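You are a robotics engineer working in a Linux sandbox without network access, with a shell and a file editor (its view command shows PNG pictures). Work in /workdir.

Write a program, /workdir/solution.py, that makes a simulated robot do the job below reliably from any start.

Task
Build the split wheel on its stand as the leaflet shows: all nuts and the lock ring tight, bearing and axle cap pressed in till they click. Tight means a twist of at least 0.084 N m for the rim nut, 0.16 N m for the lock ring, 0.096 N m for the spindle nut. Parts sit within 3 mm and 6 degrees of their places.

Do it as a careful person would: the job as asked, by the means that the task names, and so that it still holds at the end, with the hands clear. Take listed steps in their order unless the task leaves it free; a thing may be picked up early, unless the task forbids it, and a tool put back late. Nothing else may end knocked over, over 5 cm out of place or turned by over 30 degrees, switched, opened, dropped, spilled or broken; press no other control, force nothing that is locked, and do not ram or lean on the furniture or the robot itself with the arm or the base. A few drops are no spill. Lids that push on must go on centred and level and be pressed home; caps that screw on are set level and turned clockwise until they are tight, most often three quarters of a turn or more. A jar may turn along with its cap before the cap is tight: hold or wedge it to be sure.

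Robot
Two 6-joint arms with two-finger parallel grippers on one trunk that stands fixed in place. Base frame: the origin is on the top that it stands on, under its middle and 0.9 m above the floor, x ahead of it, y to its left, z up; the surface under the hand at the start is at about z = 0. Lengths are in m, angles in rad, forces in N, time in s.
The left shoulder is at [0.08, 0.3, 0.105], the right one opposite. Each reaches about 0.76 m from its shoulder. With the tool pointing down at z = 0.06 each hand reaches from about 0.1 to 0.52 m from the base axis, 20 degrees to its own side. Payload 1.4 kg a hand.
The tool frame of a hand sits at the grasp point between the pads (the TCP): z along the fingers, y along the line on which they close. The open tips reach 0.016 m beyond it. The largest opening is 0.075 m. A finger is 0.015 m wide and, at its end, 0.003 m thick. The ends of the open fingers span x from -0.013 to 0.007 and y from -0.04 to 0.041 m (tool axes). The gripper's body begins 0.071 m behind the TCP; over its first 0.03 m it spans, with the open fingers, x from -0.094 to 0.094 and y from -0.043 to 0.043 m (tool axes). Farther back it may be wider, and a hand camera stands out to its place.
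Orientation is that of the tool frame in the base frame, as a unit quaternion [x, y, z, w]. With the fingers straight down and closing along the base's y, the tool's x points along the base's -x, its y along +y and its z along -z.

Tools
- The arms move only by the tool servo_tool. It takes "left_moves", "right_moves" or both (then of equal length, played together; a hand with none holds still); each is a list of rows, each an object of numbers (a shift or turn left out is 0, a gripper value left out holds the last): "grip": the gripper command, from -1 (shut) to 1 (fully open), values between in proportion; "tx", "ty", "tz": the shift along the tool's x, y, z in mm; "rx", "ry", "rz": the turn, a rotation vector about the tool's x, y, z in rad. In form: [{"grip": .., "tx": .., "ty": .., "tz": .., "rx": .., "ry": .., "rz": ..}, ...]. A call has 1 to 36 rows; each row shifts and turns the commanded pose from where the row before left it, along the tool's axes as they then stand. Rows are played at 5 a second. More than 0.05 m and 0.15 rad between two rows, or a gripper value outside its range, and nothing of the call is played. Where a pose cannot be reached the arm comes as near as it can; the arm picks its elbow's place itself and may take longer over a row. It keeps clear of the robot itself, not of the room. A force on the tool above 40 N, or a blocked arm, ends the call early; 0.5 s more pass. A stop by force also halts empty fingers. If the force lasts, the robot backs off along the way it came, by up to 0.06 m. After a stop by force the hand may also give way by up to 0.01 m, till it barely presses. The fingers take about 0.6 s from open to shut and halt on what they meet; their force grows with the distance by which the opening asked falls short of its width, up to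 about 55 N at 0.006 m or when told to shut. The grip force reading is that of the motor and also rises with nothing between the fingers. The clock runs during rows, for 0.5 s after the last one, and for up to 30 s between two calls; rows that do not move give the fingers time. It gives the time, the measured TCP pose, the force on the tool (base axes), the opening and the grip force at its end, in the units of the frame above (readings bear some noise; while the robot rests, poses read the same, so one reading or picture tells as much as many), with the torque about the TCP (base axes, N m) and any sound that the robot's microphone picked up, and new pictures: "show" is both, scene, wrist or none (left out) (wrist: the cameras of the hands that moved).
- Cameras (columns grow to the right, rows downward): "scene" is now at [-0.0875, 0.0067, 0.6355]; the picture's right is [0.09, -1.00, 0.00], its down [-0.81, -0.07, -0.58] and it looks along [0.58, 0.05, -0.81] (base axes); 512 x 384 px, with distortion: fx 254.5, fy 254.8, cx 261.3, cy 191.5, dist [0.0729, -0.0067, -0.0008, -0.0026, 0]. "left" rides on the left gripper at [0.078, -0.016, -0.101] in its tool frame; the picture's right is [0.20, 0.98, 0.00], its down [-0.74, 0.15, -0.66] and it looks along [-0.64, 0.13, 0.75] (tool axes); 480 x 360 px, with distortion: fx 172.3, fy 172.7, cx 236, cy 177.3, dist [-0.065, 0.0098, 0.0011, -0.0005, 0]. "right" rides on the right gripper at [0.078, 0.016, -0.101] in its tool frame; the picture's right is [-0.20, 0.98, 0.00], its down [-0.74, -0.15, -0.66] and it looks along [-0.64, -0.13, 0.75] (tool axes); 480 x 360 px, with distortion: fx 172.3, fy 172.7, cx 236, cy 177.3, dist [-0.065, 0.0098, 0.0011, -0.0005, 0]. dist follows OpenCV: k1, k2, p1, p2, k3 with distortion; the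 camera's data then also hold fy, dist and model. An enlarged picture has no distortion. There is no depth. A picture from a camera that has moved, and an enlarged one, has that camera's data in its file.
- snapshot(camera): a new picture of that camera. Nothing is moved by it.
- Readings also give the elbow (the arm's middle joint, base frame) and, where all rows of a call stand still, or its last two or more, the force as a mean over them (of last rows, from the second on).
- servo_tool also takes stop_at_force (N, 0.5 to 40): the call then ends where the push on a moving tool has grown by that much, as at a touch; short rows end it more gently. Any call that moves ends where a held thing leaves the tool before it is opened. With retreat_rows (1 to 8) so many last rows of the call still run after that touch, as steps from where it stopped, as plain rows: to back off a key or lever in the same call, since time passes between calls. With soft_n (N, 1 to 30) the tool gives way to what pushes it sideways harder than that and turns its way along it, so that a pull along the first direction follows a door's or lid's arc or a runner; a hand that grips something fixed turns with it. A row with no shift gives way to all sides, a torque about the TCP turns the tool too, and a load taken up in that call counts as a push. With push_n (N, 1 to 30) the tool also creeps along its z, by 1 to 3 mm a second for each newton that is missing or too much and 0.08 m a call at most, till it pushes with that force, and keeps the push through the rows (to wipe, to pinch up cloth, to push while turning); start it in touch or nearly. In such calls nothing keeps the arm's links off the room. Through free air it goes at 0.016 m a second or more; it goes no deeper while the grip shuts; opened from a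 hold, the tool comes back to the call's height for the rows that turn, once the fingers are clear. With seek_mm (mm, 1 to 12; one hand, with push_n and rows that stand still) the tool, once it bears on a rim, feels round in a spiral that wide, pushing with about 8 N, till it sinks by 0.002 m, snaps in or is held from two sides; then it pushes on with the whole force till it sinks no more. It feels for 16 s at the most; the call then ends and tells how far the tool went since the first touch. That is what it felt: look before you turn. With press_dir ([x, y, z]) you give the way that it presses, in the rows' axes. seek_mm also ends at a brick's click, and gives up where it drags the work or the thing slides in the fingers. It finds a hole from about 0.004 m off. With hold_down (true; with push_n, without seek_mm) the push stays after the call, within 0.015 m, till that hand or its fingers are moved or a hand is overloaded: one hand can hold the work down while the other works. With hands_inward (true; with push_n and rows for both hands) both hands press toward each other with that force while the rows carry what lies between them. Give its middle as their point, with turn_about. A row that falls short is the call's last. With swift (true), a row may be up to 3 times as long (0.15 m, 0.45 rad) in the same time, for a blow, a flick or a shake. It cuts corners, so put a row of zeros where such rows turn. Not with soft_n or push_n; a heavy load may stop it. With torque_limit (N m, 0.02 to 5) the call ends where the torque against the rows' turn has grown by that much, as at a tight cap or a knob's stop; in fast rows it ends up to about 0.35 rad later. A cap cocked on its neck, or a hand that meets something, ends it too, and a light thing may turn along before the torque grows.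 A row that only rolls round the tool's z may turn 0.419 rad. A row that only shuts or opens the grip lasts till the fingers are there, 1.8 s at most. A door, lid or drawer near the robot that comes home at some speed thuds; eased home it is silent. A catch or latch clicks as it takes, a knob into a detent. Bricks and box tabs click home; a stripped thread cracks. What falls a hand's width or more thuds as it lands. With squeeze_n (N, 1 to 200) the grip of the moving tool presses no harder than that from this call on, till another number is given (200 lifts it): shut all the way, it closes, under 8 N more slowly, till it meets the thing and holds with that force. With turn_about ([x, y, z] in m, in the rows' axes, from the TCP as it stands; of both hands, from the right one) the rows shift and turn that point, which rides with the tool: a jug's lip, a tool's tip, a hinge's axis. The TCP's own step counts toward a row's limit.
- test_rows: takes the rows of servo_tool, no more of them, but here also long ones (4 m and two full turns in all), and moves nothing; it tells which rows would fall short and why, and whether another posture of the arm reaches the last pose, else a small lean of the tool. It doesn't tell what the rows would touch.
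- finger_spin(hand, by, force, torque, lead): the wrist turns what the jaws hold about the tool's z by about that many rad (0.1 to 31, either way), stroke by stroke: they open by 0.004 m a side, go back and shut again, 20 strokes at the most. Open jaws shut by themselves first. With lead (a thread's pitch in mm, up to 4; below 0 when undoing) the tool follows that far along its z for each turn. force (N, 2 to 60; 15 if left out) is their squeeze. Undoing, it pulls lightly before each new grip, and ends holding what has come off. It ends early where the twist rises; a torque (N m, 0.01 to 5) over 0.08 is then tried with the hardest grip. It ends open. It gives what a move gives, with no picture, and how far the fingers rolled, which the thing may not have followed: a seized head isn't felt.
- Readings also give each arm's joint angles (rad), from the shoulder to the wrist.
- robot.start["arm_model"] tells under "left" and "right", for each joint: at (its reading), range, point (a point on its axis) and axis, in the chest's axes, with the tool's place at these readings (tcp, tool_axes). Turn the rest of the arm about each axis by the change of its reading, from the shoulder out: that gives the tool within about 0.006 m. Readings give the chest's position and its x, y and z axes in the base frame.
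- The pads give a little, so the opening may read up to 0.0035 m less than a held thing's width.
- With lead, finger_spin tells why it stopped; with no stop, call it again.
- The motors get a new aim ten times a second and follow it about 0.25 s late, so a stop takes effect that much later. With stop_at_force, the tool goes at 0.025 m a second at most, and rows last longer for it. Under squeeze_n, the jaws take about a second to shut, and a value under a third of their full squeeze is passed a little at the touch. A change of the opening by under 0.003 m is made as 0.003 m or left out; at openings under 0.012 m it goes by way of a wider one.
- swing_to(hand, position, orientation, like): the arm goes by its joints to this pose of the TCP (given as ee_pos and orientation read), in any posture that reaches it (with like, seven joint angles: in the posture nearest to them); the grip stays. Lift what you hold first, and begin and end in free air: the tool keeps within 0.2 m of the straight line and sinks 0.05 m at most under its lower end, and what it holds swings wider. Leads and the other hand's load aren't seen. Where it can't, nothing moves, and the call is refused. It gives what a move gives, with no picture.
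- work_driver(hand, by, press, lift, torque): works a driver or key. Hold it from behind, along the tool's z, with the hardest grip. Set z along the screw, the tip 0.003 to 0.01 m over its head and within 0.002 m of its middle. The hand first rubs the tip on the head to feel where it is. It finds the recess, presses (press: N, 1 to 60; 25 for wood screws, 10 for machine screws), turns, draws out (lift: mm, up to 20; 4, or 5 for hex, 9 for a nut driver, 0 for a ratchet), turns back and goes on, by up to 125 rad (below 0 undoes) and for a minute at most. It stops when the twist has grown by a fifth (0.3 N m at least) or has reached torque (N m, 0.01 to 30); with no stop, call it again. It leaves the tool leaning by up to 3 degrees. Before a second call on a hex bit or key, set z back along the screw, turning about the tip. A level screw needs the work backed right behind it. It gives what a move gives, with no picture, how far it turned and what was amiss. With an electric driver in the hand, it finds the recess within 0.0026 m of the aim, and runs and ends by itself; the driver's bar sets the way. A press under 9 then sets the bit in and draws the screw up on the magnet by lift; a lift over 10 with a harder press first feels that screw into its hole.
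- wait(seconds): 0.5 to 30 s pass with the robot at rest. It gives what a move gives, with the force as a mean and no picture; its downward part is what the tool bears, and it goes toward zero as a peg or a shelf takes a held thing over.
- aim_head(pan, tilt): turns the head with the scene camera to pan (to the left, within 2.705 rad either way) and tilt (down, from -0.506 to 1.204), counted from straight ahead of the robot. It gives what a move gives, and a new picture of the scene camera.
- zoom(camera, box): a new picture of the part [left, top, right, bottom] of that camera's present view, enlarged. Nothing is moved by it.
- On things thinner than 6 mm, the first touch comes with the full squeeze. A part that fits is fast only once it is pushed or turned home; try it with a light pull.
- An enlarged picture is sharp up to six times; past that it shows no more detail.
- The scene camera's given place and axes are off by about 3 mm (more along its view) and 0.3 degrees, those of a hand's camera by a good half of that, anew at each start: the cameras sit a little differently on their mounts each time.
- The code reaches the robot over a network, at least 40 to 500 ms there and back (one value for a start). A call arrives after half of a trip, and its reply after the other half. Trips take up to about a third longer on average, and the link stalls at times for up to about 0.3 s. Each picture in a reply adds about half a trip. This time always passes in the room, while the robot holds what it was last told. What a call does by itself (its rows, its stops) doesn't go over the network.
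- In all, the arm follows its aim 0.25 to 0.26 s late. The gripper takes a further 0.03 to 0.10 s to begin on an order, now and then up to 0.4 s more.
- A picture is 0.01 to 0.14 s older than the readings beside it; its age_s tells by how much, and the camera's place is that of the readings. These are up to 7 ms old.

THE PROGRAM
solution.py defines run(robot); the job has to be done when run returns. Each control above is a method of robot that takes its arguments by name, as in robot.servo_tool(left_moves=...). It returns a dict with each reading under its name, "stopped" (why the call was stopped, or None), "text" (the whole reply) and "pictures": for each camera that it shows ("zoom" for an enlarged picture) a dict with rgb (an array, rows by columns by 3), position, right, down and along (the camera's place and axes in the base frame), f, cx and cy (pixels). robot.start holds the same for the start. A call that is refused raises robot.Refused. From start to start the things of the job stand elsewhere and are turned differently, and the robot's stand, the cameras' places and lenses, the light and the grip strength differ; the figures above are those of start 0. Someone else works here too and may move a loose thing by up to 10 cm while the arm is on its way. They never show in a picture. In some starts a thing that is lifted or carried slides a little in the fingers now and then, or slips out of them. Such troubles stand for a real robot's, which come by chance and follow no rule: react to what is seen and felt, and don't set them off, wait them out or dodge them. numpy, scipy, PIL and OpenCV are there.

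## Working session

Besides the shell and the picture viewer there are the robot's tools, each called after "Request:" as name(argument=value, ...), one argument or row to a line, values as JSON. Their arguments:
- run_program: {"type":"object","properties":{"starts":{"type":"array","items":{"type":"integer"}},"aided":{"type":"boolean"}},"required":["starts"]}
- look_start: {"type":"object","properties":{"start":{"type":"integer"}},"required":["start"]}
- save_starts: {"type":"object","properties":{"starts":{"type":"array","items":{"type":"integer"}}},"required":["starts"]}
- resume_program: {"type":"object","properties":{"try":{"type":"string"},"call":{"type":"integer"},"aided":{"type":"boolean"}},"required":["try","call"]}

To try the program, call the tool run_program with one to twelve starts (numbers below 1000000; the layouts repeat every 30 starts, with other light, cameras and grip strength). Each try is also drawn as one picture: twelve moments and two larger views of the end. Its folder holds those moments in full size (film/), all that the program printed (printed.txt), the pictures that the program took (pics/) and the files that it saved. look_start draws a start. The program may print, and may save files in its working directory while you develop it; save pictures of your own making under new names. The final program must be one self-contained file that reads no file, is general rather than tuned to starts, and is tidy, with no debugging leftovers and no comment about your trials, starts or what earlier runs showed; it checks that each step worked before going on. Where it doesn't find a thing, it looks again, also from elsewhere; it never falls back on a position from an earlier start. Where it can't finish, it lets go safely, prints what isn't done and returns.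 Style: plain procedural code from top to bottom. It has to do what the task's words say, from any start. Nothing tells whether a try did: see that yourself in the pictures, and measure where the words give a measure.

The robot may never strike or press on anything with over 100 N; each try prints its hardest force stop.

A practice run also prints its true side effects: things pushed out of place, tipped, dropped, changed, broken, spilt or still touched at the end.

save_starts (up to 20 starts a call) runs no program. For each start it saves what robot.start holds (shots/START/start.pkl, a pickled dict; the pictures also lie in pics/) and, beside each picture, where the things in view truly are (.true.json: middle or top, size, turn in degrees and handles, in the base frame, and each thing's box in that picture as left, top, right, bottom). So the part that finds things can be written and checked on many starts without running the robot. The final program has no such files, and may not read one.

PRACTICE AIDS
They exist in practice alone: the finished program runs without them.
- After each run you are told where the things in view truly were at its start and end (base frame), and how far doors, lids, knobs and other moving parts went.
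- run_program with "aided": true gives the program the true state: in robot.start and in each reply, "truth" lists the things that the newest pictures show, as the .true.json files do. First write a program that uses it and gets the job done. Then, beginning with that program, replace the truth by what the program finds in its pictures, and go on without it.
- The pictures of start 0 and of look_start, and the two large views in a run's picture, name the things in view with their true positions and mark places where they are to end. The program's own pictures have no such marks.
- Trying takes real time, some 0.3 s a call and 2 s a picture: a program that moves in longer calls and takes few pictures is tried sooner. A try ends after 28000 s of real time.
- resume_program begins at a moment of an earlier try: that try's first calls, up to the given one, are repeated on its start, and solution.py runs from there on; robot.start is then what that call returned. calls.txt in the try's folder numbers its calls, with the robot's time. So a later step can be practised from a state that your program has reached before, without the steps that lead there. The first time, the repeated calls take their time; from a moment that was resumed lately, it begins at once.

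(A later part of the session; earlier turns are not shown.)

```bash
cd /workdir; cat src/d_look.py src/e_move.py
```

```text
# ---------------------------------------------------------------- looking with a hand's camera

def standing(world, ignore=()):
    """The parts whose places are known and that no hand holds."""
    return [part for part in world.parts if part.state not in ("lost", "held") and all(part is not p for p in ignore)]


def take_picture(world, arm, points, least):
    camera = modelled_tool(arm) @ arm.mount
    reply = ask(world, "zoom", camera=arm.name, box=zoom_box(arm.lens, camera, points, least))
    return view_of(reply["pictures"]["zoom"], camera)


def tally(fits):
    """How many points of edges the fits show, and the share of them that matched."""
    count = sum(fit.count for fit in fits)
    return Thing(count=count, match=sum(fit.match * fit.count for fit in fits) / max(count, 1))


def match_view(world, arm, view, part, doubt, slack):
    """Fits the tool, the landmarks around and, within its doubt, one wanted part to a view. Changes nothing."""
    tool = viewer_at(modelled_tool(arm), tool_doubt(arm, arm.q, slack), arm)
    view.pose = tool.pose @ tool.mount
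    marks = [fit_of(p.kind, p.pose, p.doubt) for p in standing(world, [part])
             if length(project(view, p.pose[None, :3, 3])[0] - view.centre) < 2.5 * view.f]
    fits = marks + ([fit_of(part.kind, part.pose, doubt, free=True)] if part else [])
    lay_on(view, tool, fits, [])
    return Thing(tool=tool, fits=fits, slack=slack, whole=tally(fits), marks=tally(marks),
                 sure=any(fit.count > 30 and fit.match > 0.75 for fit in marks))


def grip_doubt(arm, slide, aside, tilt):
    """The covariance of the held part's pose: it slides down and swivels about the pinch more than aside."""
    tool, kind = tool_pose(arm), arm.held.kind
    closing, lever = tool[:3, 1], held_pose(arm)[:3, 3] - carried(tool, PINCH[None])[0]
    level = unit(np.cross(closing, UP))
    shifts = [UP * slide * MM, closing * 0.3 * MM, level * (aside * MM + 0.02 * max(radius_of(kind) - 14 * MM, 0))]
    turns = [closing * tilt * DEG, level * tilt * DEG / 3, UP * tilt * DEG * (period_of(kind) > 0)]
    ways = np.block([[np.array(shifts), np.zeros((3, 3))], [np.cross(turns, lever), np.array(turns)]])
    return ways.T @ ways


def follow_grip(world, arm, view):
    """Finds how the held part now lies in the fingers, and returns that fit.

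    One camera hardly tells its distance, so a larger move is believed only where it matches clearly better.
    """
    tool, best = viewer_at(tool_pose(arm), spread(), arm), None
    tool.load = []
    for freedom in ((0.7, 0, 1.2), (3, 0, 5), (3, 3, 10)):
        fit = fit_of(arm.held.kind, held_pose(arm), grip_doubt(arm, *freedom), free=True)
        fit.expected, fit.moved = (fit.pose, True) if best else (tool.pose @ arm.anchor, False)
        lay_on(view, tool, [fit], standing(world))
        if best is None or fit.match > best.match + 0.12:
            best = fit
        if best.match > 0.75:
            break
    if best.count > 15 and best.match > 0.4:
        arm.grip = inverse(tool.pose) @ best.pose
        arm.anchor = arm.grip if best.moved else arm.anchor
    return best


def sight_to_load(arm):
    return unit((held_pose(arm) - tool_pose(arm) @ arm.mount)[:3, 3])


def correct_height(arm, height):
    """Takes in how high a small held part is by touch, and shifts it along the camera's line of sight to there."""
    rise, sight = height - held_pose(arm)[2, 3], sight_to_load(arm)
    if radius_of(arm.held.kind) < 30 * MM and abs(rise) < 4 * MM:
        arm.grip = arm.anchor = inverse(tool_pose(arm)) @ pose(sight * rise / sight[2]) @ held_pose(arm)


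def look(world, arm, part=None, doubt=None, about=None, least=100):
    """Looks at a part, at the held part and about further points, and takes in what matched.

    Returns the view, which tells whether the hand found its bearings in it and whether the part was seen.
    Only landmarks can show that the hand is far off, for the wanted part may have been moved.
    """
    margin = 12 * MM + 2 * np.sqrt(np.trace(tool_doubt(arm, arm.q)[:2, :2]))
    points = [] if about is None else [about]
    if part:
        points.append(box_about(part.pose, radius_of(part.kind) + margin, height_of(part.kind)))
    if arm.held:
        points.append(box_about(held_pose(arm), radius_of(arm.held.kind) + 4 * MM, height_of(arm.held.kind)))
    view = take_picture(world, arm, np.vstack(points), least)
    found = match_view(world, arm, view, part, doubt, 0.0002)
    if found.marks.count > 150 and found.marks.match < 0.5 and not found.sure:
        wider = match_view(world, arm, view, part, doubt, 0.15)
        found = wider if wider.marks.match > max(found.marks.match + 0.15, 0.55) else found
    view.placed = found.sure or (found.whole.count > 30 and found.whole.match > 0.45)
    if view.placed:
        learn_tool(arm, found.tool, found.slack)
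    view.seen = bool(part) and found.fits[-1].count > 15 and found.fits[-1].match > 0.52
    if view.seen:
        part.pose = pose(tool_pose(arm)[:3, 3] - found.tool.pose[:3, 3]) @ found.fits[-1].pose
    if arm.held:
        follow_grip(world, arm, view)
    view.viewer, view.gain = viewer_at(tool_pose(arm), spread(), arm), arm.gain
    view.pose = view.viewer.pose @ arm.mount
    return view


def fingertip_pixel(view, tip, root):
    """The end of the dark finger that points from root to about tip, in pixels."""
    light = view.rgb.max(2)
    pixels = np.stack(np.indices(light.shape)[::-1], -1)
    near = length(pixels - tip) < 1.5 * length(tip - root)
    dark = near & (light <= np.percentile(light[near], [3, 60]).mean())
    labels = cv2.connectedComponents(dark.astype(np.uint8))[1]
    finger = pixels[labels == np.argmax(np.bincount(labels[dark]))]
    ahead = finger @ unit(tip - root)
    return finger[ahead > ahead.max() - 3].mean(0)


def calibrate_mount(world, arm):
    """Finds where the hand's camera truly sits, from its view of the two fingertips. Returns whether it could."""
    tips, roots = (np.array([(7 * MM, side * (arm.width / 2 + out), z) for side in (1, -1)])
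                   for out, z in ((1.3 * MM, TIP), (2.5 * MM, 2 * MM)))
    view = take_picture(world, arm, carried(modelled_tool(arm), np.vstack([tips * 1.3, roots * [1, 1.3, -5]])), 100)
    view.pose = arm.mount
    pixels = np.array([fingertip_pixel(view, *pair) for pair in zip(project(view, tips), project(view, roots))])
    rays = np.c_[(pixels - view.centre) / view.f, [1, 1]] @ arm.mount[:3, :3].T
    depths = np.linalg.lstsq(rays.T * [1, -1], tips[0] - tips[1], rcond=None)[0]
    eyes = tips - depths[:, None] * rays
    if length(eyes[0] - eyes[1]) > 1.2 * MM or length(eyes.mean(0) - arm.mount[:3, 3]) > 8 * MM:
        return False
    arm.mount = pose(eyes.mean(0) - arm.mount[:3, 3]) @ arm.mount
    return True


# ---------------------------------------------------------------- keeping clear of things

def arm_balls(arm, chain, tool):
    """Centres and radii of balls that hold the camera, the wrist and the forearm."""
    stalk = np.linspace(arm.mount[:3, 3], np.array([-20, 0, -115]) * MM, 7)
    wrist = np.array([(-44, 0, z) for z in (-100, -130, -160, -185)]) * MM
    centres = [carried(tool, np.vstack([stalk, wrist])), carried(chain[3], arm.points[4:5]),
               carried(chain[2], np.linspace(arm.points[2], arm.points[3], 5))]
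    return np.concatenate(centres, 1), np.array([17] + [9] * 6 + [33] * 4 + [46] * 6) * MM


def box_distance(box, points):
    beyond = np.abs(carried(inverse(box.pose), points)) - box.size / 2
    return length(np.maximum(beyond, 0)) + np.minimum(beyond.max(-1), 0)


def upper_arm_distance(arm, chain, points):
    """How far rows of points lie from the upper arm in rows of postures."""
    shoulder, elbow = (carried(chain[1], arm.points[k:k + 1]) for k in (1, 2))
    bone = elbow - shoulder
    share = np.clip(((points - shoulder) * bone).sum(-1) / length(bone) ** 2, 0, 1)
    return length(points - shoulder - share[..., None] * bone) - (58 - 21 * share) * MM - arm.girth


def part_distance(parts, points, radii=0.0):
    """For each row of points, the distance of the nearest to any of the parts, up to 30 mm."""
    radii = np.broadcast_to(radii, points.shape[:2])
    gaps = np.full(points.shape[:2], 30 * MM)
    for kind, T in solids_of(parts):
        reach = radius_of(kind) + height_of(kind) * np.sin(lean(T)) + 30 * MM + radii
        near = (np.abs(points[..., 0] - T[0, 3]) < reach) & (np.abs(points[..., 1] - T[1, 3]) < reach)
        gaps[near] = np.minimum(gaps[near], distance_to(kind, carried(inverse(T), points[near])) - radii[near])
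    return gaps.min(1)


def floor_under(world, points):
    """The height of the table, the board or what is fixed or fitted on it, at each point or below it."""
    board = world.board
    over_board = (np.abs(carried(inverse(board.pose), points)[..., :2]) < board.size[:2] / 2).all(-1)
    floor = over_board * board.size[2]
    for kind, T in solids_of([part for part in world.parts if part.state in ("fixed", "placed")]):
        solid = section_of(kind) <= 0
        ends = (np.array([np.argmax(solid, 0), len(solid) - 1 - np.argmax(solid[::-1], 0)]) - 80) / 4000 + T[2, 3]
        cells = np.minimum(length(points[..., :2] - T[:2, 3]) * 4000, solid.shape[1] - 1).astype(int)
        bottom, top = (ends * solid.any(0))[:, cells]
        floor = np.maximum(floor, top * (points[..., 2] > bottom - 4 * MM))
    return floor


def load_of(arm):
    return carried(arm.grip, surface_points(arm.held.kind)) if arm.held else np.zeros((0, 3))


def clearance(world, arm, q, width, ignore=(), loaded=False):
    """How far the arm, if loaded with what it holds, stays from everything, for rows of joint angles."""
    chain, tool = links(arm, q, arm.errors)
    hand = np.vstack([hand_points(width)] + [load_of(arm)] * loaded)
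    balls, radii = arm_balls(arm, chain, tool)
    points, radii = np.concatenate([carried(tool, hand), balls], 1), np.r_[np.zeros(len(hand)), radii]
    table, trunk = points[..., 2], length(points[..., :2]) - 80 * MM
    fixed = np.minimum.reduce([table, trunk] + [box_distance(box, points) for box in world.boxes]) - radii
    own = (upper_arm_distance(arm, chain, points) - radii)[:, :-5]
    return np.minimum.reduce([fixed.min(1), own.min(1), part_distance(standing(world, ignore), points, radii)])


# ---------------------------------------------------------------- moving

def rows_through(start, aims, swift):
    """The poses that lead through the aims in steps that one row may make."""
    poses = [start]
    for aim in aims:
        before, step = poses[-1], difference(aim, poses[-1])
        count = int(max(length(step[:3]) / 0.048, length(step[3:]) / 0.145) / (3 if swift else 1)) + 1
        poses += [nudged(before, step * k / count) for k in range(1, count + 1)]
    return poses[1:]


def play(world, arm, aims, opening=None, **options):
    """Commands the poses, a row each. Returns why that ended early, or None."""
    aims, arm.parked = rows_through(arm.aim, aims, options.get("swift")), False
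    for first in range(0, len(aims), 36):
        batch, rows = aims[first:first + 36], []
        for before, after in zip([arm.aim] + batch, batch):
            step = difference(inverse(before) @ after, np.eye(4)) / [MM, MM, MM, 1, 1, 1]
            rows.append(dict(zip(("tx", "ty", "tz", "rx", "ry", "rz"), step.tolist())))
        if opening is not None:
            rows[0]["grip"] = float(np.clip(2 * opening / OPENING - 1, -1, 1))
        reply = ask(world, "servo_tool", **{arm.name + "_moves": rows}, **options)
        note_readings(arm, reply)
        stop = reply["stopped"] or ("the pose was out of reach" if "out of reach" in reply["text"] else None)
        arm.aim, arm.lead = (arm.reading, np.zeros(6)) if stop else (batch[-1], arm.lead)
        arm.girth += 8 * MM * ("meet the robot" in reply["text"])
        if arm.held and ("left the tool" in str(stop) or arm.width < 5 * MM):
            arm.held.pose, arm.held.state = held_pose(arm), "lost"
            arm.held = None
            raise Setback("it slipped out of the fingers")
        if stop:
            return stop
    return None


def follow(world, arm, aims, opening=None):
    """As play, for a way on which nothing should stop the arm."""
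    stop = play(world, arm, aims, opening)
    if stop:
        raise Setback(stop)


def within_reach(arm, T, margin=0.05):
    """Joint angles for the pose, leaned outward about the fingertips as far as the wrist needs; or None."""
    across, tips = unit(np.cross(T[:3, 3] - arm.points[0], UP)), carried(T, TIP * UP[None])[0]
    leans = np.r_[0:4:0.4, 4:50:4] * DEG
    q, room = joints_for(arm, turned_about(tips, leans[:, None] * across) @ T)
    return q[np.argmax(room > margin)] if (room > margin).any() else None


def joints_to(arm, target):
    """The joint angles that bring the tool to a true pose near the present one."""
    q = within_reach(arm, nudged(target, -arm.play), 0.015)
    if q is None:
        raise Setback("the pose is out of reach")
    return q


def aims_for(arm, q):
    return list(links(arm, np.clip(q + arm.lead, arm.limits[:, 0] + 0.005, arm.limits[:, 1] - 0.005))[1])


def eased(start, end, pace):
    """Poses along a straight line, at most pace apart and ever closer toward the end."""
    step = difference(end, start)
    whole = max(length(step[:3]), length(step[3:]) * pace / 0.1, 0.1 * MM)
    left = np.r_[0, np.cumsum(np.minimum(0.7 * MM * 2.0 ** np.arange(200), pace))]
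    return [nudged(start, step * (1 - rest / whole)) for rest in left[left < whole][::-1]]


def move(world, arm, target, pace=8 * MM, opening=None, run_up=False):
    """Takes the tool along a straight line to a true pose, at so much a row.

    A run-up first backs every joint off the same way, so that friction and play end the same each time.
    """
    q, aims = joints_to(arm, target), [arm.aim]
    if run_up:
        back = joint_steps(arm, *links(arm, q), np.r_[9 * MM * UP, 0, 0, 0][None])[0]
        back[[0, 4, 5]] = 0.9 * DEG
        aims += eased(arm.aim, aims_for(arm, q + back)[0], pace)
    follow(world, arm, aims[1:] + eased(aims[-1], aims_for(arm, q)[0], pace), opening)


def trim(arm):
    """Notes how far the command must lead the joints; for use in free air.

    An empty hand keeps close to its command, so there a large gap means that a stop has changed the command.
    """
    gap = difference(arm.aim, arm.reading)
    if not arm.held and (length(gap[:3]) > 9 * MM or length(gap[3:]) > 2.5 * DEG):
        arm.aim, gap = arm.reading, np.zeros(6)
    arm.lead = joint_steps(arm, *links(arm, arm.q), gap[None])[0]


def withdraw(world, arm):
    """Lifts the hand straight up till it and its load are clear of everything."""
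    targets = [raised(tool_pose(arm), height) for height in np.arange(16, 130, 8) * MM]
    reached = [(T, q) for T in targets if (q := within_reach(arm, T, 0.03)) is not None]
    if reached:
        gaps = clearance(world, arm, np.array([q for _, q in reached]), arm.width, loaded=True)
        move(world, arm, reached[np.argmax(np.minimum(gaps, 12 * MM))][0])


def lengths_along(arm, q):
    """The distance covered up to each row of joint angles, with 0.1 rad of turning counted as 33 mm."""
    tools = links(arm, q)[1]
    steps = difference(tools[1:], tools[:-1])
    return np.r_[0, np.cumsum(np.maximum(length(steps[:, :3]), 0.33 * length(steps[:, 3:])))]


def resampled(q, lengths, at):
    return np.stack([np.interp(at, lengths, column) for column in q.T], 1)


def paced(distance, pace):
    """How far to have gone after each row: speeding up to the pace, and slowing down toward the end."""
    steps = np.zeros(1)
    while steps.sum() <= distance:
        rows = np.arange(len(steps) + 1)
        steps = np.minimum(np.minimum(9 + 11 * rows, 3 + 8 * rows[::-1]) * MM, pace)
    return np.cumsum(steps) * distance / steps.sum()


def way_up(arm, T, height):
    """Joint angles half way up from a pose to a height, and at that height ever nearer to the shoulder."""
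    rise, inward = max(height - T[2, 3], 0) * UP, unit((arm.points[0] - T[:3, 3]) * [1, 1, 0])
    return [within_reach(arm, pose(share * rise + pull * inward) @ T)
            for share, pull in ((0.5, 0), (1, 0), (1, 0.05), (1, 0.1))]


def clearest(world, arm, ways, width):
    """Of ways through stops to one end: the shortest that keeps well clear, else the clearest; or None.

    Stops are joint angles, and so are the rows of the route that is returned.
    """
    routes = [np.vstack([np.linspace(a, b, 12) for a, b in zip([arm.q, *stops], stops)]) for stops in ways]
    best, least = None, -np.inf
    for q, lengths in sorted([(q, lengths_along(arm, q)) for q in routes], key=lambda route: route[1][-1]):
        q = resampled(q, lengths, np.r_[0, paced(lengths[-1], (40 if arm.held else 46) * MM)])
        lengths = lengths_along(arm, q)
        at = np.linspace(0, lengths[-1], int(lengths[-1] / (12 * MM)) + 2)
        gaps = clearance(world, arm, resampled(q, lengths, at), width, loaded=True)
        needed = np.minimum.reduce([gaps[0] + 0.25 * at - 2 * MM, gaps[-1] + 0.25 * at[::-1] - 2 * MM,
                                    np.full(len(at), (16 if arm.calibrated else 28) * MM)])
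        spare = (gaps - needed).min()
        if spare > 0:
            return q[1:]
        if spare > least + MM and gaps.min() > min(gaps[0], gaps[-1], 6 * MM) - 2 * MM:
            best, least = q[1:], spare
    return best


def find_route(world, arm, target, width):
    """The best of some arches to the target, or None.

    Longer ones pass over any loose part, wherever it may have been put meanwhile.
    """
    here, end, arches = tool_pose(arm), within_reach(arm, target, 0.03), []
    if end is None:
        return None
    for height in np.arange(0.085 if length((target - here)[:2, 3]) > 0.03 else 0.035, 0.28, 0.025):
        up, down = way_up(arm, here, height), way_up(arm, target, height)
        arches += [[up[0], up[k], down[k], down[0], end] for k in range(1, 4)]
    return clearest(world, arm, [stops for stops in arches if all(q is not None for q in stops)], width)


def travel(world, arm, target, opening=None):
    """Takes the tool through free air to a true pose; out of a tight spot, first back the way it came."""
    route = find_route(world, arm, target, max(arm.width, opening or 0))
    if route is None and (back := clearest(world, arm, arm.ways_back, arm.width)) is not None:
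        arm.ways_back = []
        follow(world, arm, aims_for(arm, back))
        route = find_route(world, arm, target, max(arm.width, opening or 0))
    if route is None:
        raise Setback("there is no free way for the arm")
    arm.play, arm.lead, arm.ways_back = np.zeros(6), arm.lead * bool(arm.held), [route[len(route) // 2:][::-1]]
    follow(world, arm, aims_for(arm, route), opening)


def pointing_down(position, yaw, pitch):
    """A tool pose. With a pitch the fingers point away from the camera's side."""
    return pose(position, yaw * UP) @ pose(turn=(0, np.pi - pitch, 0))


def park(world, arm):
    """Takes the hand out to its own side, away from the kit and out of the scene camera's view of it."""
    if not arm.parked:
        side = np.sign(arm.points[0, 1])
        travel(world, arm, pointing_down((0.17, 0.47 * side, 0.17), side, 0.15), OPENING)
        arm.parked = True
```

```bash
cd /workdir; cat src/g_plan.py
```

```text
# ---------------------------------------------------------------- choosing grasps

YAW_STEP = 15 * DEG
YAWS = np.arange(24) * YAW_STEP
DRAWN_BACK = pose(-40 * MM * UP)


def grasp_pose(kind, yaw, pitch, side=1):
    """The tool's pose in the part's frame."""
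    T = pointing_down((0, 0, 0), 0, pitch)
    T[:3, 3] = (-carried(T, PINCH[None])[0, 0], side * GRASPS[kind].get("aside", 0) * MM,
                GRASPS[kind]["tips"] * MM - carried(T, finger_ends(0))[:, 2].min())
    return about_z(yaw) @ T


def opening_for(kind, spare):
    return min((GRASPS[kind]["across"] + spare) * MM, OPENING)


def hover_height(part):
    return 22 * MM + max(height_of(part.kind) - GRASPS[part.kind]["tips"] * MM - 8 * MM, 0)


def grasps_on(world, part, pitch, side, square):
    """For each of the yaws: the tool's pose on the part, whether the part can be held so, and whether the
    fingertips have to feel for the floor.

    A square grasp takes a nut by its flats. A part that has fallen over is taken across its middle.
    """
    kind, frame, axis = part.kind, part.pose, part.pose[:3, 2]
    every = 4 if square and has_flats(kind) else 1
    if lean(part.pose) > 30 * DEG:
        foot = middle_of(kind, part.pose) - (GRASPS[kind]["tips"] + 4) * MM * UP
        frame = pose(foot, np.arctan2(axis[1], axis[0]) * UP)
        every = 12 if lean(part.pose) < 150 * DEG else 1
    poses = frame @ np.array([grasp_pose(kind, yaw, pitch, side) for yaw in YAWS])
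    ends = carried(poses, np.vstack([finger_ends(opening_for(kind, spare)) for spare in (2, 8, 14)]))
    short = np.maximum(floor_under(world, ends) - ends[..., 2], 0).max(1)
    poses[:, 2, 3] += short
    feels = short > 0.2 * MM
    return poses, (np.arange(24) % every == 0) & (short < 3.2 * MM) & ~(feels & (abs(pitch) > 11 * DEG)), feels


def pose_costs(world, arm, poses, rise, width, ignore, allowed=True):
    """What it costs to come down by rise to each of the tool poses; infinite where that can't be done."""
    costs = np.where(allowed, np.zeros(len(poses)), np.inf)
    for height in (0, 4 * MM, rise / 2, rise):
        open_to = np.isfinite(costs)
        if not open_to.any():
            break
        q, room = joints_for(arm, raised(poses[open_to], height))
        gap, reached = np.full(len(q), -1.0), room > (-0.08 if height else -0.04)
        if reached.any():
            gap[reached] = clearance(world, arm, q[reached], width, ignore)
        cost = np.exp(-room.clip(-0.1) / 0.06) + 0.05 * q[:, 5] ** 2 + (height > 0) * 6 * np.exp(-gap.clip(0) / 0.0025)
        costs[open_to] += np.where(gap > (2 * MM if height else -0.5 * MM), cost, np.inf)
    return costs


def view_costs(world, arm, poses, rise, width, ignore):
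    """What it costs that things stand between the camera and the fingertips' goal, on the way down by rise."""
    spots, gaps = carried(poses, (TIP - 4 * MM) * UP[None]), []
    for height in (0, rise):
        eyes = carried(raised(poses, height), arm.mount[None, :3, 3])
        line = spots + np.linspace(0, 1, 30)[:, None] * (eyes - spots)
        between_fingers = length((line - spots)[..., :2]) < width / 2 + 5 * MM
        gaps.append(part_distance(standing(world, ignore), np.where(between_fingers[..., None], eyes, line)))
    return 10 * np.clip((5 * MM - np.min(gaps, 0)) / (6 * MM), 0, 1)


def nearest_arm(world, point):
    return min(world.arms, key=lambda arm: length(arm.points[0] - point))


def change_cost(world, arm):
    return (arm is not world.arm) + (not arm.calibrated)


def ways_to_take(world, part, pitches, square=True):
    """Yields for each pitch, arm and side that will do: the grasps of all yaws in the part's frame, and their costs."""
    for pitch in np.array(pitches) * DEG:
        for side in (1, -1) if "aside" in GRASPS[part.kind] else (1,):
            poses, allowed, feels = grasps_on(world, part, pitch, side, square)
            for arm in world.arms:
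                descent = (world, arm, poses, hover_height(part), opening_for(part.kind, 14), [part])
                costs = pose_costs(*descent, allowed)
                if np.isfinite(costs).any():
                    yield Thing(arm=arm, pitch=pitch, grasps=inverse(part.pose) @ poses, feels=feels,
                                costs=costs + view_costs(*descent) + change_cost(world, arm))


def better_plan(best, way, costs):
    k = np.argmin(costs)
    if costs[k] >= (best.cost if best else np.inf):
        return best
    return Thing(cost=costs[k], arm=way.arm, grasp=way.grasps[k], feels=way.feels[k])


def over_sweep(costs, steps):
    """The worst of the costs met in turning clockwise from each yaw by so many steps."""
    return np.max([np.roll(costs, k) for k in range(steps + 1)], 0)


def place_costs(world, arm, part, place, grasp, spare=0.0):
    """For each of the yaws, what it costs to set the part on its place with this grasp, and to start its thread."""
    height = max(place.drop, place.rest) + spare
    poses = np.array([raised(place.pose, height) @ about_z(yaw) @ grasp for yaw in YAWS])
    descent = (world, arm, poses, place.rise - height, opening_for(part.kind, 7), [part])
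    return over_sweep(pose_costs(*descent) + view_costs(*descent), round(place.first_turn / YAW_STEP))


def plan_carry(world, part, place):
    """The best arm and grasp to bring a part that stands upright to its place; or None."""
    best, turns = None, np.arange(0, 24, round(place.period / YAW_STEP))
    for way in ways_to_take(world, part, (0, 10, 16, 22, 28, 35, 42)):
        if 4 * way.pitch + way.costs.min() < (best.cost if best else np.inf):
            k = np.argmin(way.costs)
            put = np.roll(place_costs(world, way.arm, part, place, way.grasps[k]), k)
            best = better_plan(best, way, way.costs + 4 * way.pitch + put[(np.arange(24)[:, None] + turns) % 24].min(1))
    return best


def plan_goal(world, arm, place):
    """The pose on its place that is best for the part as it is now held."""
    costs = place_costs(world, arm, arm.held, place, inverse(arm.grip), 2.5 * MM)[::round(place.period / YAW_STEP)]
    if not np.isfinite(costs).any():
        raise Setback("its place can't be reached with this grip")
    return place.pose @ about_z(np.argmin(costs) * place.period)


def plan_lift(world, part):
    """The best arm and grasp to lift a part, however it lies, so that it can be stood up; or None."""
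    best = None
    for square in (True, False)[:1 + has_flats(part.kind)]:
        for way in ways_to_take(world, part, (0, 10, -10, 20, -20, 28, -28, 35, -35, 42), square):
            down = -way.grasps[:, 2, 2]
            slant = np.arccos(np.clip(down if "sided" in SHAPES[part.kind] else np.abs(down), -1, 1))
            best = better_plan(best, way, way.costs + 25 * slant)
        if best:
            break
    return best


def free_spots(world, arm):
    """Some places on the board with room for the held part and the fingers, and what each costs.

    They should be in easy reach of this arm and of the arm that is nearest to the wheel.
    """
    kind = arm.held.kind
    reach = np.maximum(BOARD_SIZE[:2] / 2 - radius_of(kind) - 20 * MM, MM)
    spots = carried(world.board.pose, grid_of(*[np.arange(-r, r, 0.006) for r in reach]) + BOARD_SIZE[2] / 2 * UP)
    from_hub = length((spots - world.hub.pose[:3, 3])[:, :2])
    room = [length((spots - part.pose[:3, 3])[:, :2]) - radius_of(part.kind) for part in standing(world)]
    room = np.min(room + [from_hub - radius_of("tyre") - 10 * MM], 0) - radius_of(kind)
    costs, best = 6 * from_hub - 200 * np.minimum(room, 25 * MM), []
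    for user in (arm, nearest_arm(world, world.hub.pose[:3, 3])):
        costs += 30 * np.maximum(length((spots - user.points[0])[:, :2]) - 0.42, 0)
    for k in np.argsort(costs):
        if len(best) < 6 and room[k] > MM and all(length(spots[k] - spots[other]) > 0.04 for other in best):
            best.append(k)
    if not best:
        raise Setback("there is no room to put it down")
    return spots[best], costs[best]


def plan_rest(world, arm):
    """The pose in which to let the held part go on a free spot, as nearly upright as the arm allows."""
    kind = arm.held.kind
    if "sided" not in SHAPES[kind] and arm.grip[2, 2] > 0:
        arm.grip = arm.anchor = flipped(kind, arm.grip)
    grasp, (spots, spot_costs) = inverse(arm.grip), free_spots(world, arm)
    for tilt in np.arange(0, 125, 5) * DEG:
        T = pose(turn=tilt * unit(np.cross(grasp[:3, 2], -UP)))
        lowest = np.vstack([carried(T, surface_points(kind)), carried(T @ grasp, finger_ends(arm.width))])[:, 2].min()
        rests = np.array([pose(spot + (0.3 * MM - lowest) * UP, yaw * UP) @ T for spot in spots for yaw in YAWS])
        costs = pose_costs(world, arm, rests @ grasp, 25 * MM, opening_for(kind, 7), []) + spot_costs.repeat(len(YAWS))
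        for rest in rests[np.argsort(costs)[:np.isfinite(costs).sum()]][:12:3]:
            if find_route(world, arm, raised(rest, 25 * MM) @ grasp, arm.width) is not None:
                return rest
    raise Setback("there is no room to put it down")


def way_out(world, part, way):
    """How far to push the part along a level way for more room, and how hemmed in it is then, as a share of now."""
    body, others = carried(part.pose, surface_points(part.kind)), standing(world, [part])
    shifts = np.arange(0, 0.11, 0.005)[:, None] * way
    spots = body.mean(0) + shifts
    gaps = [length((spots - other.pose[:3, 3])[:, :2]) - radius_of(other.kind) for other in others]
    gaps += [box_distance(world.leaflet, spots) - 15 * MM]
    crowding = np.exp((radius_of(part.kind) - np.array(gaps)) / (15 * MM)).sum(0) + 7 * length(shifts)
    touch, floors = part_distance(others, body + shifts[:, None]), floor_under(world, spots + 8 * MM * way - UP)
    blocked = np.cumsum((touch < min(touch[0], 2 * MM) - 0.3 * MM) | (floors != floors[0])) > 0
    k = np.argmin(np.where(blocked, np.inf, crowding))
    return shifts[k], crowding[k] / crowding[0]


def nudge_poses(height):
    """Poses of shut fingers, leaned in all ways, for pushing along x; and what each costs.

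    They stand on the floor squarely behind a part of this height that has the foot of its back at the origin.
    """
    leans = np.array([(roll, tilt, 0) for roll in range(-60, 61, 12) for tilt in range(-45, 46, 15)]) * DEG
    turns = np.array([pose(turn=turn) @ pointing_down((0, 0, 0), yaw, 0) for yaw in YAWS[::2] for turn in leans])
    edges = [finger_ends(0) - back * UP for back in np.arange(20) * MM]
    x, y, z = np.moveaxis(carried(turns, np.vstack([hand_points(0), *edges])), -1, 0)
    over_floor = z - z.min(1, keepdims=True)
    front = np.where(over_floor < height, x, -np.inf).max(1)
    left, right = (np.where(over_floor < min(height, 8 * MM), side * y, -np.inf).max(1) for side in (1, -1))
    turns[:, :3, 3] = -np.c_[front, (left - right) / 2, z.min(1)]
    return turns, np.tile(np.abs(leans) @ [2, 4, 0], 12) + 30 * MM / (left + right)


def can_be_lifted_at(world, part, T):
    here, part.pose = part.pose, T
    try:
        return plan_lift(world, part) is not None
    finally:
        part.pose = here


def plan_nudge(world, part):
    """The best way for shut fingers to push a part, if possible to where it can be lifted; or None.

    They come along their own axis to a start just over the floor.
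    """
    body, others, best = carried(part.pose, surface_points(part.kind)), standing(world, [part]), None
    middle, height = np.r_[body.mean(0)[:2], body[:, 2].min()], np.ptp(body[:, 2])
    (turns, turn_costs), top = nudge_poses(height), middle + height * UP
    ways = [(yaw, *way_out(world, part, about_z(yaw)[:3, 0])) for yaw in YAWS]
    ways = [(yaw, shift, crowding, can_be_lifted_at(world, part, pose(shift) @ part.pose))
            for yaw, shift, crowding in ways if crowding < 0.95]
    for (yaw, shift, crowding, frees), arm in product(ways, world.arms):
        way = about_z(yaw)[:3, 0]
        starts = pose(middle - (((middle - body) @ way).max() + 4 * MM) * way + 3 * MM * UP, yaw * UP) @ turns
        ends, eyes = pose(shift + 4 * MM * way) @ starts, carried(starts @ DRAWN_BACK, arm.mount[None, :3, 3])
        blind = part_distance(others, top + np.linspace(0.05, 1, 30)[:, None] * (eyes - top)) < 0
        costs = 10 * crowding + turn_costs + change_cost(world, arm) + 6 * blind + 20 * (not frees)
        least = best.cost if best else np.inf
        for poses in (starts, ends, (starts + ends) / 2, starts @ DRAWN_BACK, ends @ DRAWN_BACK):
            if (open_to := costs < least).any():
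                q, room = joints_for(arm, poses[open_to])
                free = (room > 0.03) & (clearance(world, arm, q, 0, [part]) > 1.5 * MM)
                costs[open_to] += np.where(free, np.exp(-room.clip(0) / 0.06), np.inf)
        k = np.argmin(costs)
        if costs[k] < least and find_route(world, arm, starts[k] @ DRAWN_BACK, arm.width) is not None:
            best = Thing(cost=costs[k], arm=arm, start=starts[k], shift=shift + 4 * MM * way, blind=blind[k],
                         frees=frees)
    return best


def stroke_pose(place, height, yaw, pitch):
    """The tool's pose for turning a nut that is so high over its seat, with the fingertips clear of the seat."""
    return pose(place.pose[:3, 3] + max(height, 0.7 * MM) * UP) @ grasp_pose(place.kind, yaw, pitch)


def plan_strokes(world, nut, place):
    """The arm, the pitch and the yaws between which the nut is best turned, with one step to spare at each end."""
    best = None
    for pitch in np.array([0, 8, 16, 24]) * DEG:
        poses = np.array([stroke_pose(place, 1.5 * MM, yaw, pitch) for yaw in YAWS])
        for arm in world.arms:
            costs = pose_costs(world, arm, poses, place.rise, opening_for(nut.kind, 12), [nut])
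            for steps in (12, 8, 4):
                total = over_sweep(costs, steps + 2) + 10 * pitch + 100 / steps + 5 * change_cost(world, arm)
                if total.min() < (best.cost if best else np.inf):
                    first = YAWS[np.argmin(total)] - YAW_STEP
                    best = Thing(cost=total.min(), arm=arm, pitch=pitch, first=first, last=first - steps * YAW_STEP)
    if best is None:
        raise Setback("there is no room to turn it")
    return best


def plan_press(world, part, place):
    """The arm, and its tool's pose about the middle of the part's top, for pressing on it with the two fingertips."""
    best, least = None, np.inf
    for pitch in np.array([2, 6, 10, 15, 20, 26]) * DEG:
        T = pointing_down((0, 0, 0), 0, pitch)
        ends = carried(T, finger_ends(0))
        T[:3, 3] = -ends[np.argmin(ends[:, 2])] * [min(pitch / (6 * DEG), 1), 0, 1]
        poses = np.array([about_z(yaw) @ T for yaw in YAWS])
        for arm in world.arms:
            costs = pose_costs(world, arm, pose(top_of(part, place)) @ poses, 12 * MM, place.press,
                               [part] + [world.hub] * (place.press == 0))
            costs += 6 * pitch + 15 * length((place.pose[:3, 3] - arm.points[1])[:2]) + change_cost(world, arm) / 2
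            if costs.min() < least:
                best, least = (arm, poses[np.argmin(costs)]), costs.min()
    if best is None:
        raise Setback("there is no room to press it")
    return best


def top_of(part, place):
    return np.r_[place.pose[:2, 3], part.pose[2, 3] + height_of(part.kind)]


def height_over(T, place):
    return T[2, 3] - place.pose[2, 3]
```

```bash
cd /workdir; cat src/h_work.py
```

```text
# ---------------------------------------------------------------- getting ready and searching

def look_from_afar(world, arm, point, turn=0.0):
    """Looks about a point from a safe distance, with the wrist rolled by about that much. Returns the view."""
    sight = unit(TIP * UP - arm.mount[:3, 3])
    ways = np.array([(yaw, pitch * DEG, far) for yaw in YAWS for pitch in (0, 12, 24) for far in (0.11, 0.15)])
    poses = np.array([pointing_down(point, yaw, pitch) @ pose(-TIP * UP - far * sight) for yaw, pitch, far in ways])
    q, room = joints_for(arm, poses)
    usable = (room > 0.08) & (clearance(world, arm, q, arm.width) > 29 * MM)
    if not usable.any():
        raise Setback("there is no place to look from")
    costs = np.abs(q[:, 5] - turn) + ways @ [0, 0.5, 5]
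    travel(world, arm, poses[np.argmin(np.where(usable, costs, np.inf))])
    view = look(world, arm, about=box_about(pose(point - 20 * MM * UP), 85 * MM, 30 * MM))
    view.gain = arm.gain = colour_gain(world, view, arm.gain)
    return view


def call_up(world, arm):
    """Makes this arm the one at work: parks the other, and calibrates this one if that is still to do."""
    for other in world.arms:
        if other is not arm:
            park(world, other)
    world.arm, turns, good_looks = arm, [0.5, -0.5, 0, 1.1, -1.1], 0
    while not arm.calibrated:
        if not turns:
            raise Setback(f"the {arm.name} hand can't find its bearings")
        arm.mount_known = arm.mount_known or calibrate_mount(world, arm)
        good_looks += look_from_afar(world, arm, world.hub.pose[:3, 3] + 50 * MM * UP, turns.pop(0)).placed
        arm.calibrated = good_looks >= 2


def approach(world, arm, target, work, opening):
    """Takes an empty hand to a pose near its work, with a look from afar first where the arm is not well known."""
    call_up(world, arm)
    q = joints_for(arm, target)[0][0]
    if np.trace(tool_doubt(arm, q)[:3, :3]) > (4.5 * MM) ** 2:
        look_from_afar(world, arm, work[:3, 3], q[5])
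    travel(world, arm, target, opening)


def search_views(world, part):
    """Yields views in which a lost part may show: from where the hand is, from the head, then from all round.

    Where an earlier search for it ended in a mistake, the outlooks that it did not come to are taken first.
    """
    last = world.hub.pose[:3, 3] if part.pose is None else part.pose[:3, 3]
    if part.pose is not None and part.searched[-1:] != ["hand"] and not world.arm.parked:
        part.searched.append("hand")
        under = np.r_[last[:2], floor_under(world, last[None])]
        yield look(world, world.arm, about=box_about(pose(under), radius_of(part.kind) + 45 * MM, 20 * MM))
    round_the_wheel = [(0, 0, 0.05), (0.08, 0.08, 0), (0.08, -0.08, 0), (-0.09, 0, 0)]
    along_the_board = [(0, y, 0) for y in (0.16, -0.16, 0.3, -0.3)]
    points = sorted(world.hub.pose[:3, 3] + (round_the_wheel + along_the_board), key=lambda point: length(point - last))
    outlooks = ["head"] + [(*point, turn) for point in points for turn in (1.3, -1.3)]
    for outlook in sorted(outlooks, key=part.searched.count):
        part.searched.append(outlook)
        if outlook == "head":
            yield scene_view(world, 0)
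        else:
            call_up(world, nearest_arm(world, outlook[:3]))
            yield look_from_afar(world, world.arm, np.array(outlook[:3]), outlook[3])


def locate(world, part, place):
    """Looks for a lost part, also on its place, on its way down to it and on its pegs. Returns whether it was found."""
    nests = [raised(place.pose, height) for height in [place.rest, *place.gates]]
    nests += [raised(p.pose, shoulder_for(part.kind)) for p in world.parts if p.kind == SHAPES[part.kind].get("peg")]
    return any(find_part(world, view, part, nests) for view in search_views(world, part))


def see(world, arm, part, doubt, least=100):
    """Looks at a part, which counts as lost if it does not show."""
    if not look(world, arm, part, doubt, least=least).seen:
        part.state, part.misses = "lost", part.misses + [part.pose]
        raise Setback("it is not where it was")


def is_at(arm, T, tolerance):
    """Whether the tool is at the pose, within so many mm along its axes."""
    miss = difference(T, tool_pose(arm))
    return (np.abs(miss[:3] @ T[:3, :3]) < np.array(tolerance) * MM).all() and length(miss[3:]) < 4 * DEG


def home_in(world, arm, part, doubt, target, tolerance):
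    """Moves the empty hand till a look at the part shows it at the pose target()."""
    for attempt in range(4):
        if part.state == "loose":
            see(world, arm, part, doubt)
        else:
            look(world, arm, part, doubt)
        if is_at(arm, target(), tolerance) or attempt == 3:
            return
        trim(arm)
        move(world, arm, target(), run_up=(tool_pose(arm) - target())[2, 3] < 8 * MM)


# ---------------------------------------------------------------- picking and placing

def take(world, part, plan):
    """Picks the part up as planned."""
    arm, kind, planned, hover = plan.arm, part.kind, part.pose, hover_height(part)
    above, askew = raised(planned @ plan.grasp, hover), is_askew(planned)
    approach(world, arm, above, planned, opening_for(kind, 14))
    see(world, arm, part, doubt_of(part, 3, 0.3 + askew, 3 * askew, 6), least=160)
    if length((part.pose - planned)[:3, 3]) > 8 * MM:
        raise Setback("it has been moved")
    trim(arm)
    move(world, arm, part.pose @ plan.grasp)
    if (arm.reading - arm.aim)[2, 3] > 10 * MM:
        part.state = "lost"
        raise Setback("the hand met something on its way down")
    home_in(world, arm, part, doubt_of(part, 0.7, 0.2, askew, 2), lambda: part.pose @ plan.grasp, (2, 2.5, 1.5))
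    if plan.feels:
        follow(world, arm, eased(arm.aim, raised(arm.aim, -3 * MM), 2 * MM))
    play(world, arm, [arm.aim], 0, squeeze_n=GRASPS[kind].get("squeeze", 200))
    if not -4 * MM < arm.width - GRASPS[kind]["across"] * MM < 2.5 * MM:
        part.state = "lost"
        raise Setback("the fingers did not get hold of it")
    grip = inverse(plan.grasp)
    arm.grip = arm.anchor = nudged(grip, difference(inverse(tool_pose(arm)) @ part.pose, grip) * [1, 0, 1, 0, 1, 0])
    arm.held, part.state, part.misses, part.searched = part, "held", [], []
    move(world, arm, raised(tool_pose(arm), hover + 5 * MM), 6 * MM)
    trim(arm)
    height = held_pose(arm)[2, 3] - tool_pose(arm)[2, 3]
    look(world, arm)
    if plan.feels:
        correct_height(arm, tool_pose(arm)[2, 3] + height)


def let_go(world, arm, state, T):
    """Opens the fingers, so that the part comes to lie at the pose, and lifts them clear of it."""
    part, opening = arm.held, max(opening_for(arm.held.kind, 7), arm.width + 7 * MM)
    arm.held, arm.lead, part.state, part.pose = None, np.zeros(6), state, T
    part.doubt = doubt_of(part, 0.35, 0.3, 0.2, 1)
    move(world, arm, tool_pose(arm), opening=opening)
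    if arm.width < opening - 3 * MM:
        play(world, arm, [arm.aim], opening)
    withdraw(world, arm)


def set_down(world, arm):
    """Stands the held part on a free spot of the board."""
    rest = plan_rest(world, arm)
    travel(world, arm, raised(rest, 25 * MM) @ inverse(arm.grip))
    for height in (8 * MM, -1.5 * MM):
        look(world, arm, least=160)
        trim(arm)
        move(world, arm, raised(rest, height) @ inverse(arm.grip), 4 * MM)
    let_go(world, arm, "loose", pose(np.r_[held_pose(arm)[:2, 3], BOARD_SIZE[2]], heading(rest) * UP))


def nudge(world, part, plan):
    """Shifts a part that the fingers can't get round into the open. It then has to be found again."""
    arm, planned = plan.arm, part.pose

    def start():
        return pose((part.pose - planned)[:3, 3]) @ plan.start

    approach(world, arm, start() @ DRAWN_BACK, planned, 0)
    part.state = "lost" if plan.blind else "loose"
    home_in(world, arm, part, doubt_of(part, 2, 0.3, 0, 6), lambda: start() @ DRAWN_BACK, (2, 2, 2))
    trim(arm)
    try:
        move(world, arm, start(), 5 * MM)
        for step in (0, plan.shift):
            move(world, arm, pose(step - 3.5 * MM * UP) @ start(), 5 * MM)
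    finally:
        part.pose, part.state, part.searched = pose(plan.shift) @ part.pose, "lost", []
        move(world, arm, raised(tool_pose(arm), 2 * MM) @ DRAWN_BACK)


def turn_from(T, place):
    """How far a part in this pose is turned from how the leaflet shows it, where that matters."""
    return wrapped(heading(T) - heading(place.pose), place.period) * (place.period > YAW_STEP)


def held_target(arm, place, height):
    """Where the held part is to be, this high over its place, with the tool turned as little as can be."""
    T = held_pose(arm)
    return raised(place.pose, height) @ about_z(heading(T) - heading(place.pose) - turn_from(T, place))


def miss_at(world, arm, place, height):
    """Looks at the held part over its place, and returns the step that would bring it to that height there."""
    beneath = box_about(raised(place.pose, height - 15 * MM), max(radius_of(place.kind), 20 * MM), 15 * MM)
    look(world, arm, about=beneath)
    return difference(held_target(arm, place, height), held_pose(arm))


def line_up(world, arm, place, height, tolerance):
    """Brings the held part over its place in free air, looking till it is there."""
    for attempt in range(5):
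        miss, allowed = miss_at(world, arm, place, height), tolerance * (1 + attempt / 4)
        trim(arm)
        if attempt == 4 or (length(miss[:2]) < allowed and abs(miss[2]) < 2.5 * MM and length(miss[3:]) < 40 * allowed):
            return
        move(world, arm, held_target(arm, place, height) @ inverse(arm.grip), run_up=miss[2] > -8 * MM)


def feel_round(world, arm, shift, radius):
    """Shifts the command and leads it round in a spiral, twisting the held part to and fro."""
    aims = []
    for k in range(1, 21):
        size, angle = radius * min(k / 10, 1, (20 - k) / 2), k * np.pi / 4
        step = shift * min(k / 3, 1) + size * np.r_[np.cos(angle), np.sin(angle), 0, 0, 0, 15 * np.sin(angle / 2)]
        aims.append(nudged(arm.aim @ arm.grip, step) @ inverse(arm.grip))
    follow(world, arm, aims)


def has_sunk(arm, miss, slack):
    """Whether the held part, which misses its aim by this step, is on the axis and within the slack of its height.

    Its distance from the camera is taken from where the line of sight passes that axis.
    """
    sight = sight_to_load(arm)
    left = miss[:3] - sight * (miss[:2] @ sight[:2]) / (sight[:2] @ sight[:2] + 0.15)
    return -left[2] < slack and length(left[:2]) < 2.5 * MM


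def sink_to(world, arm, place, height, slack, radii):
    """Lowers the held part to a height, feeling for the way where it catches. Returns whether it came near enough."""
    move(world, arm, held_target(arm, place, height) @ inverse(arm.grip), 5 * MM)
    for radius in radii:
        miss = miss_at(world, arm, place, height)
        if has_sunk(arm, miss, slack):
            return True
        feel_round(world, arm, np.r_[miss[:2], np.clip(-miss[2] - 4.5 * MM, -1.5 * MM, 3 * MM), miss[3:]], radius * MM)
    return has_sunk(arm, miss_at(world, arm, place, height), slack)


def thread_on(world, arm, place, gate):
    """Takes the held part down through a tight entry."""
    for attempt in range(4):
        line_up(world, arm, place, gate + 3.5 * MM, 0.8 * MM)
        if sink_to(world, arm, place, gate - 7 * MM, 3.7 * MM, [4 + attempt]):
            return
        correct_height(arm, place.pose[2, 3] + gate)
        move(world, arm, held_target(arm, place, gate + 9 * MM) @ inverse(arm.grip))
    raise Setback("it does not go on")


def deliver(world, arm, place):
    """Carries the held part to the wheel and lets it go on its place; a nut is first given a short turn."""
    place.clicks = world.clicks
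    travel(world, arm, raised(plan_goal(world, arm, place), place.rise) @ inverse(arm.grip))
    if place.rise > place.gates[0] + 10 * MM:
        line_up(world, arm, place, place.rise, 2 * MM)
    for gate in place.gates:
        thread_on(world, arm, place, gate)
    height, slack = (place.drop, 4 * MM) if place.drop else (place.rest - 2.5 * MM, 5 * MM)
    if place.gates[-1] - height > 9.5 * MM and not sink_to(world, arm, place, height, slack, [2.5, 4]):
        raise Setback("it does not go down to its place")
    if place.first_turn:
        start = raised(tool_pose(arm), -1.5 * MM)
        swing(world, arm, start, place, -place.first_turn, 0.14, torque_limit=place.twist)
    let_go(world, arm, "placed", held_target(arm, place, place.rest))


def sits(part, place):
    """Whether the part lies on its place, though it may still have to be screwed or pressed home."""
    off = (part.pose - place.pose)[:3, 3]
    return (length(off[:2]) < 2.5 * MM and -2.5 * MM < off[2] < place.rest + 2.5 * MM
            and max(lean(part.pose), abs(turn_from(part.pose, place))) < 5 * DEG)
```

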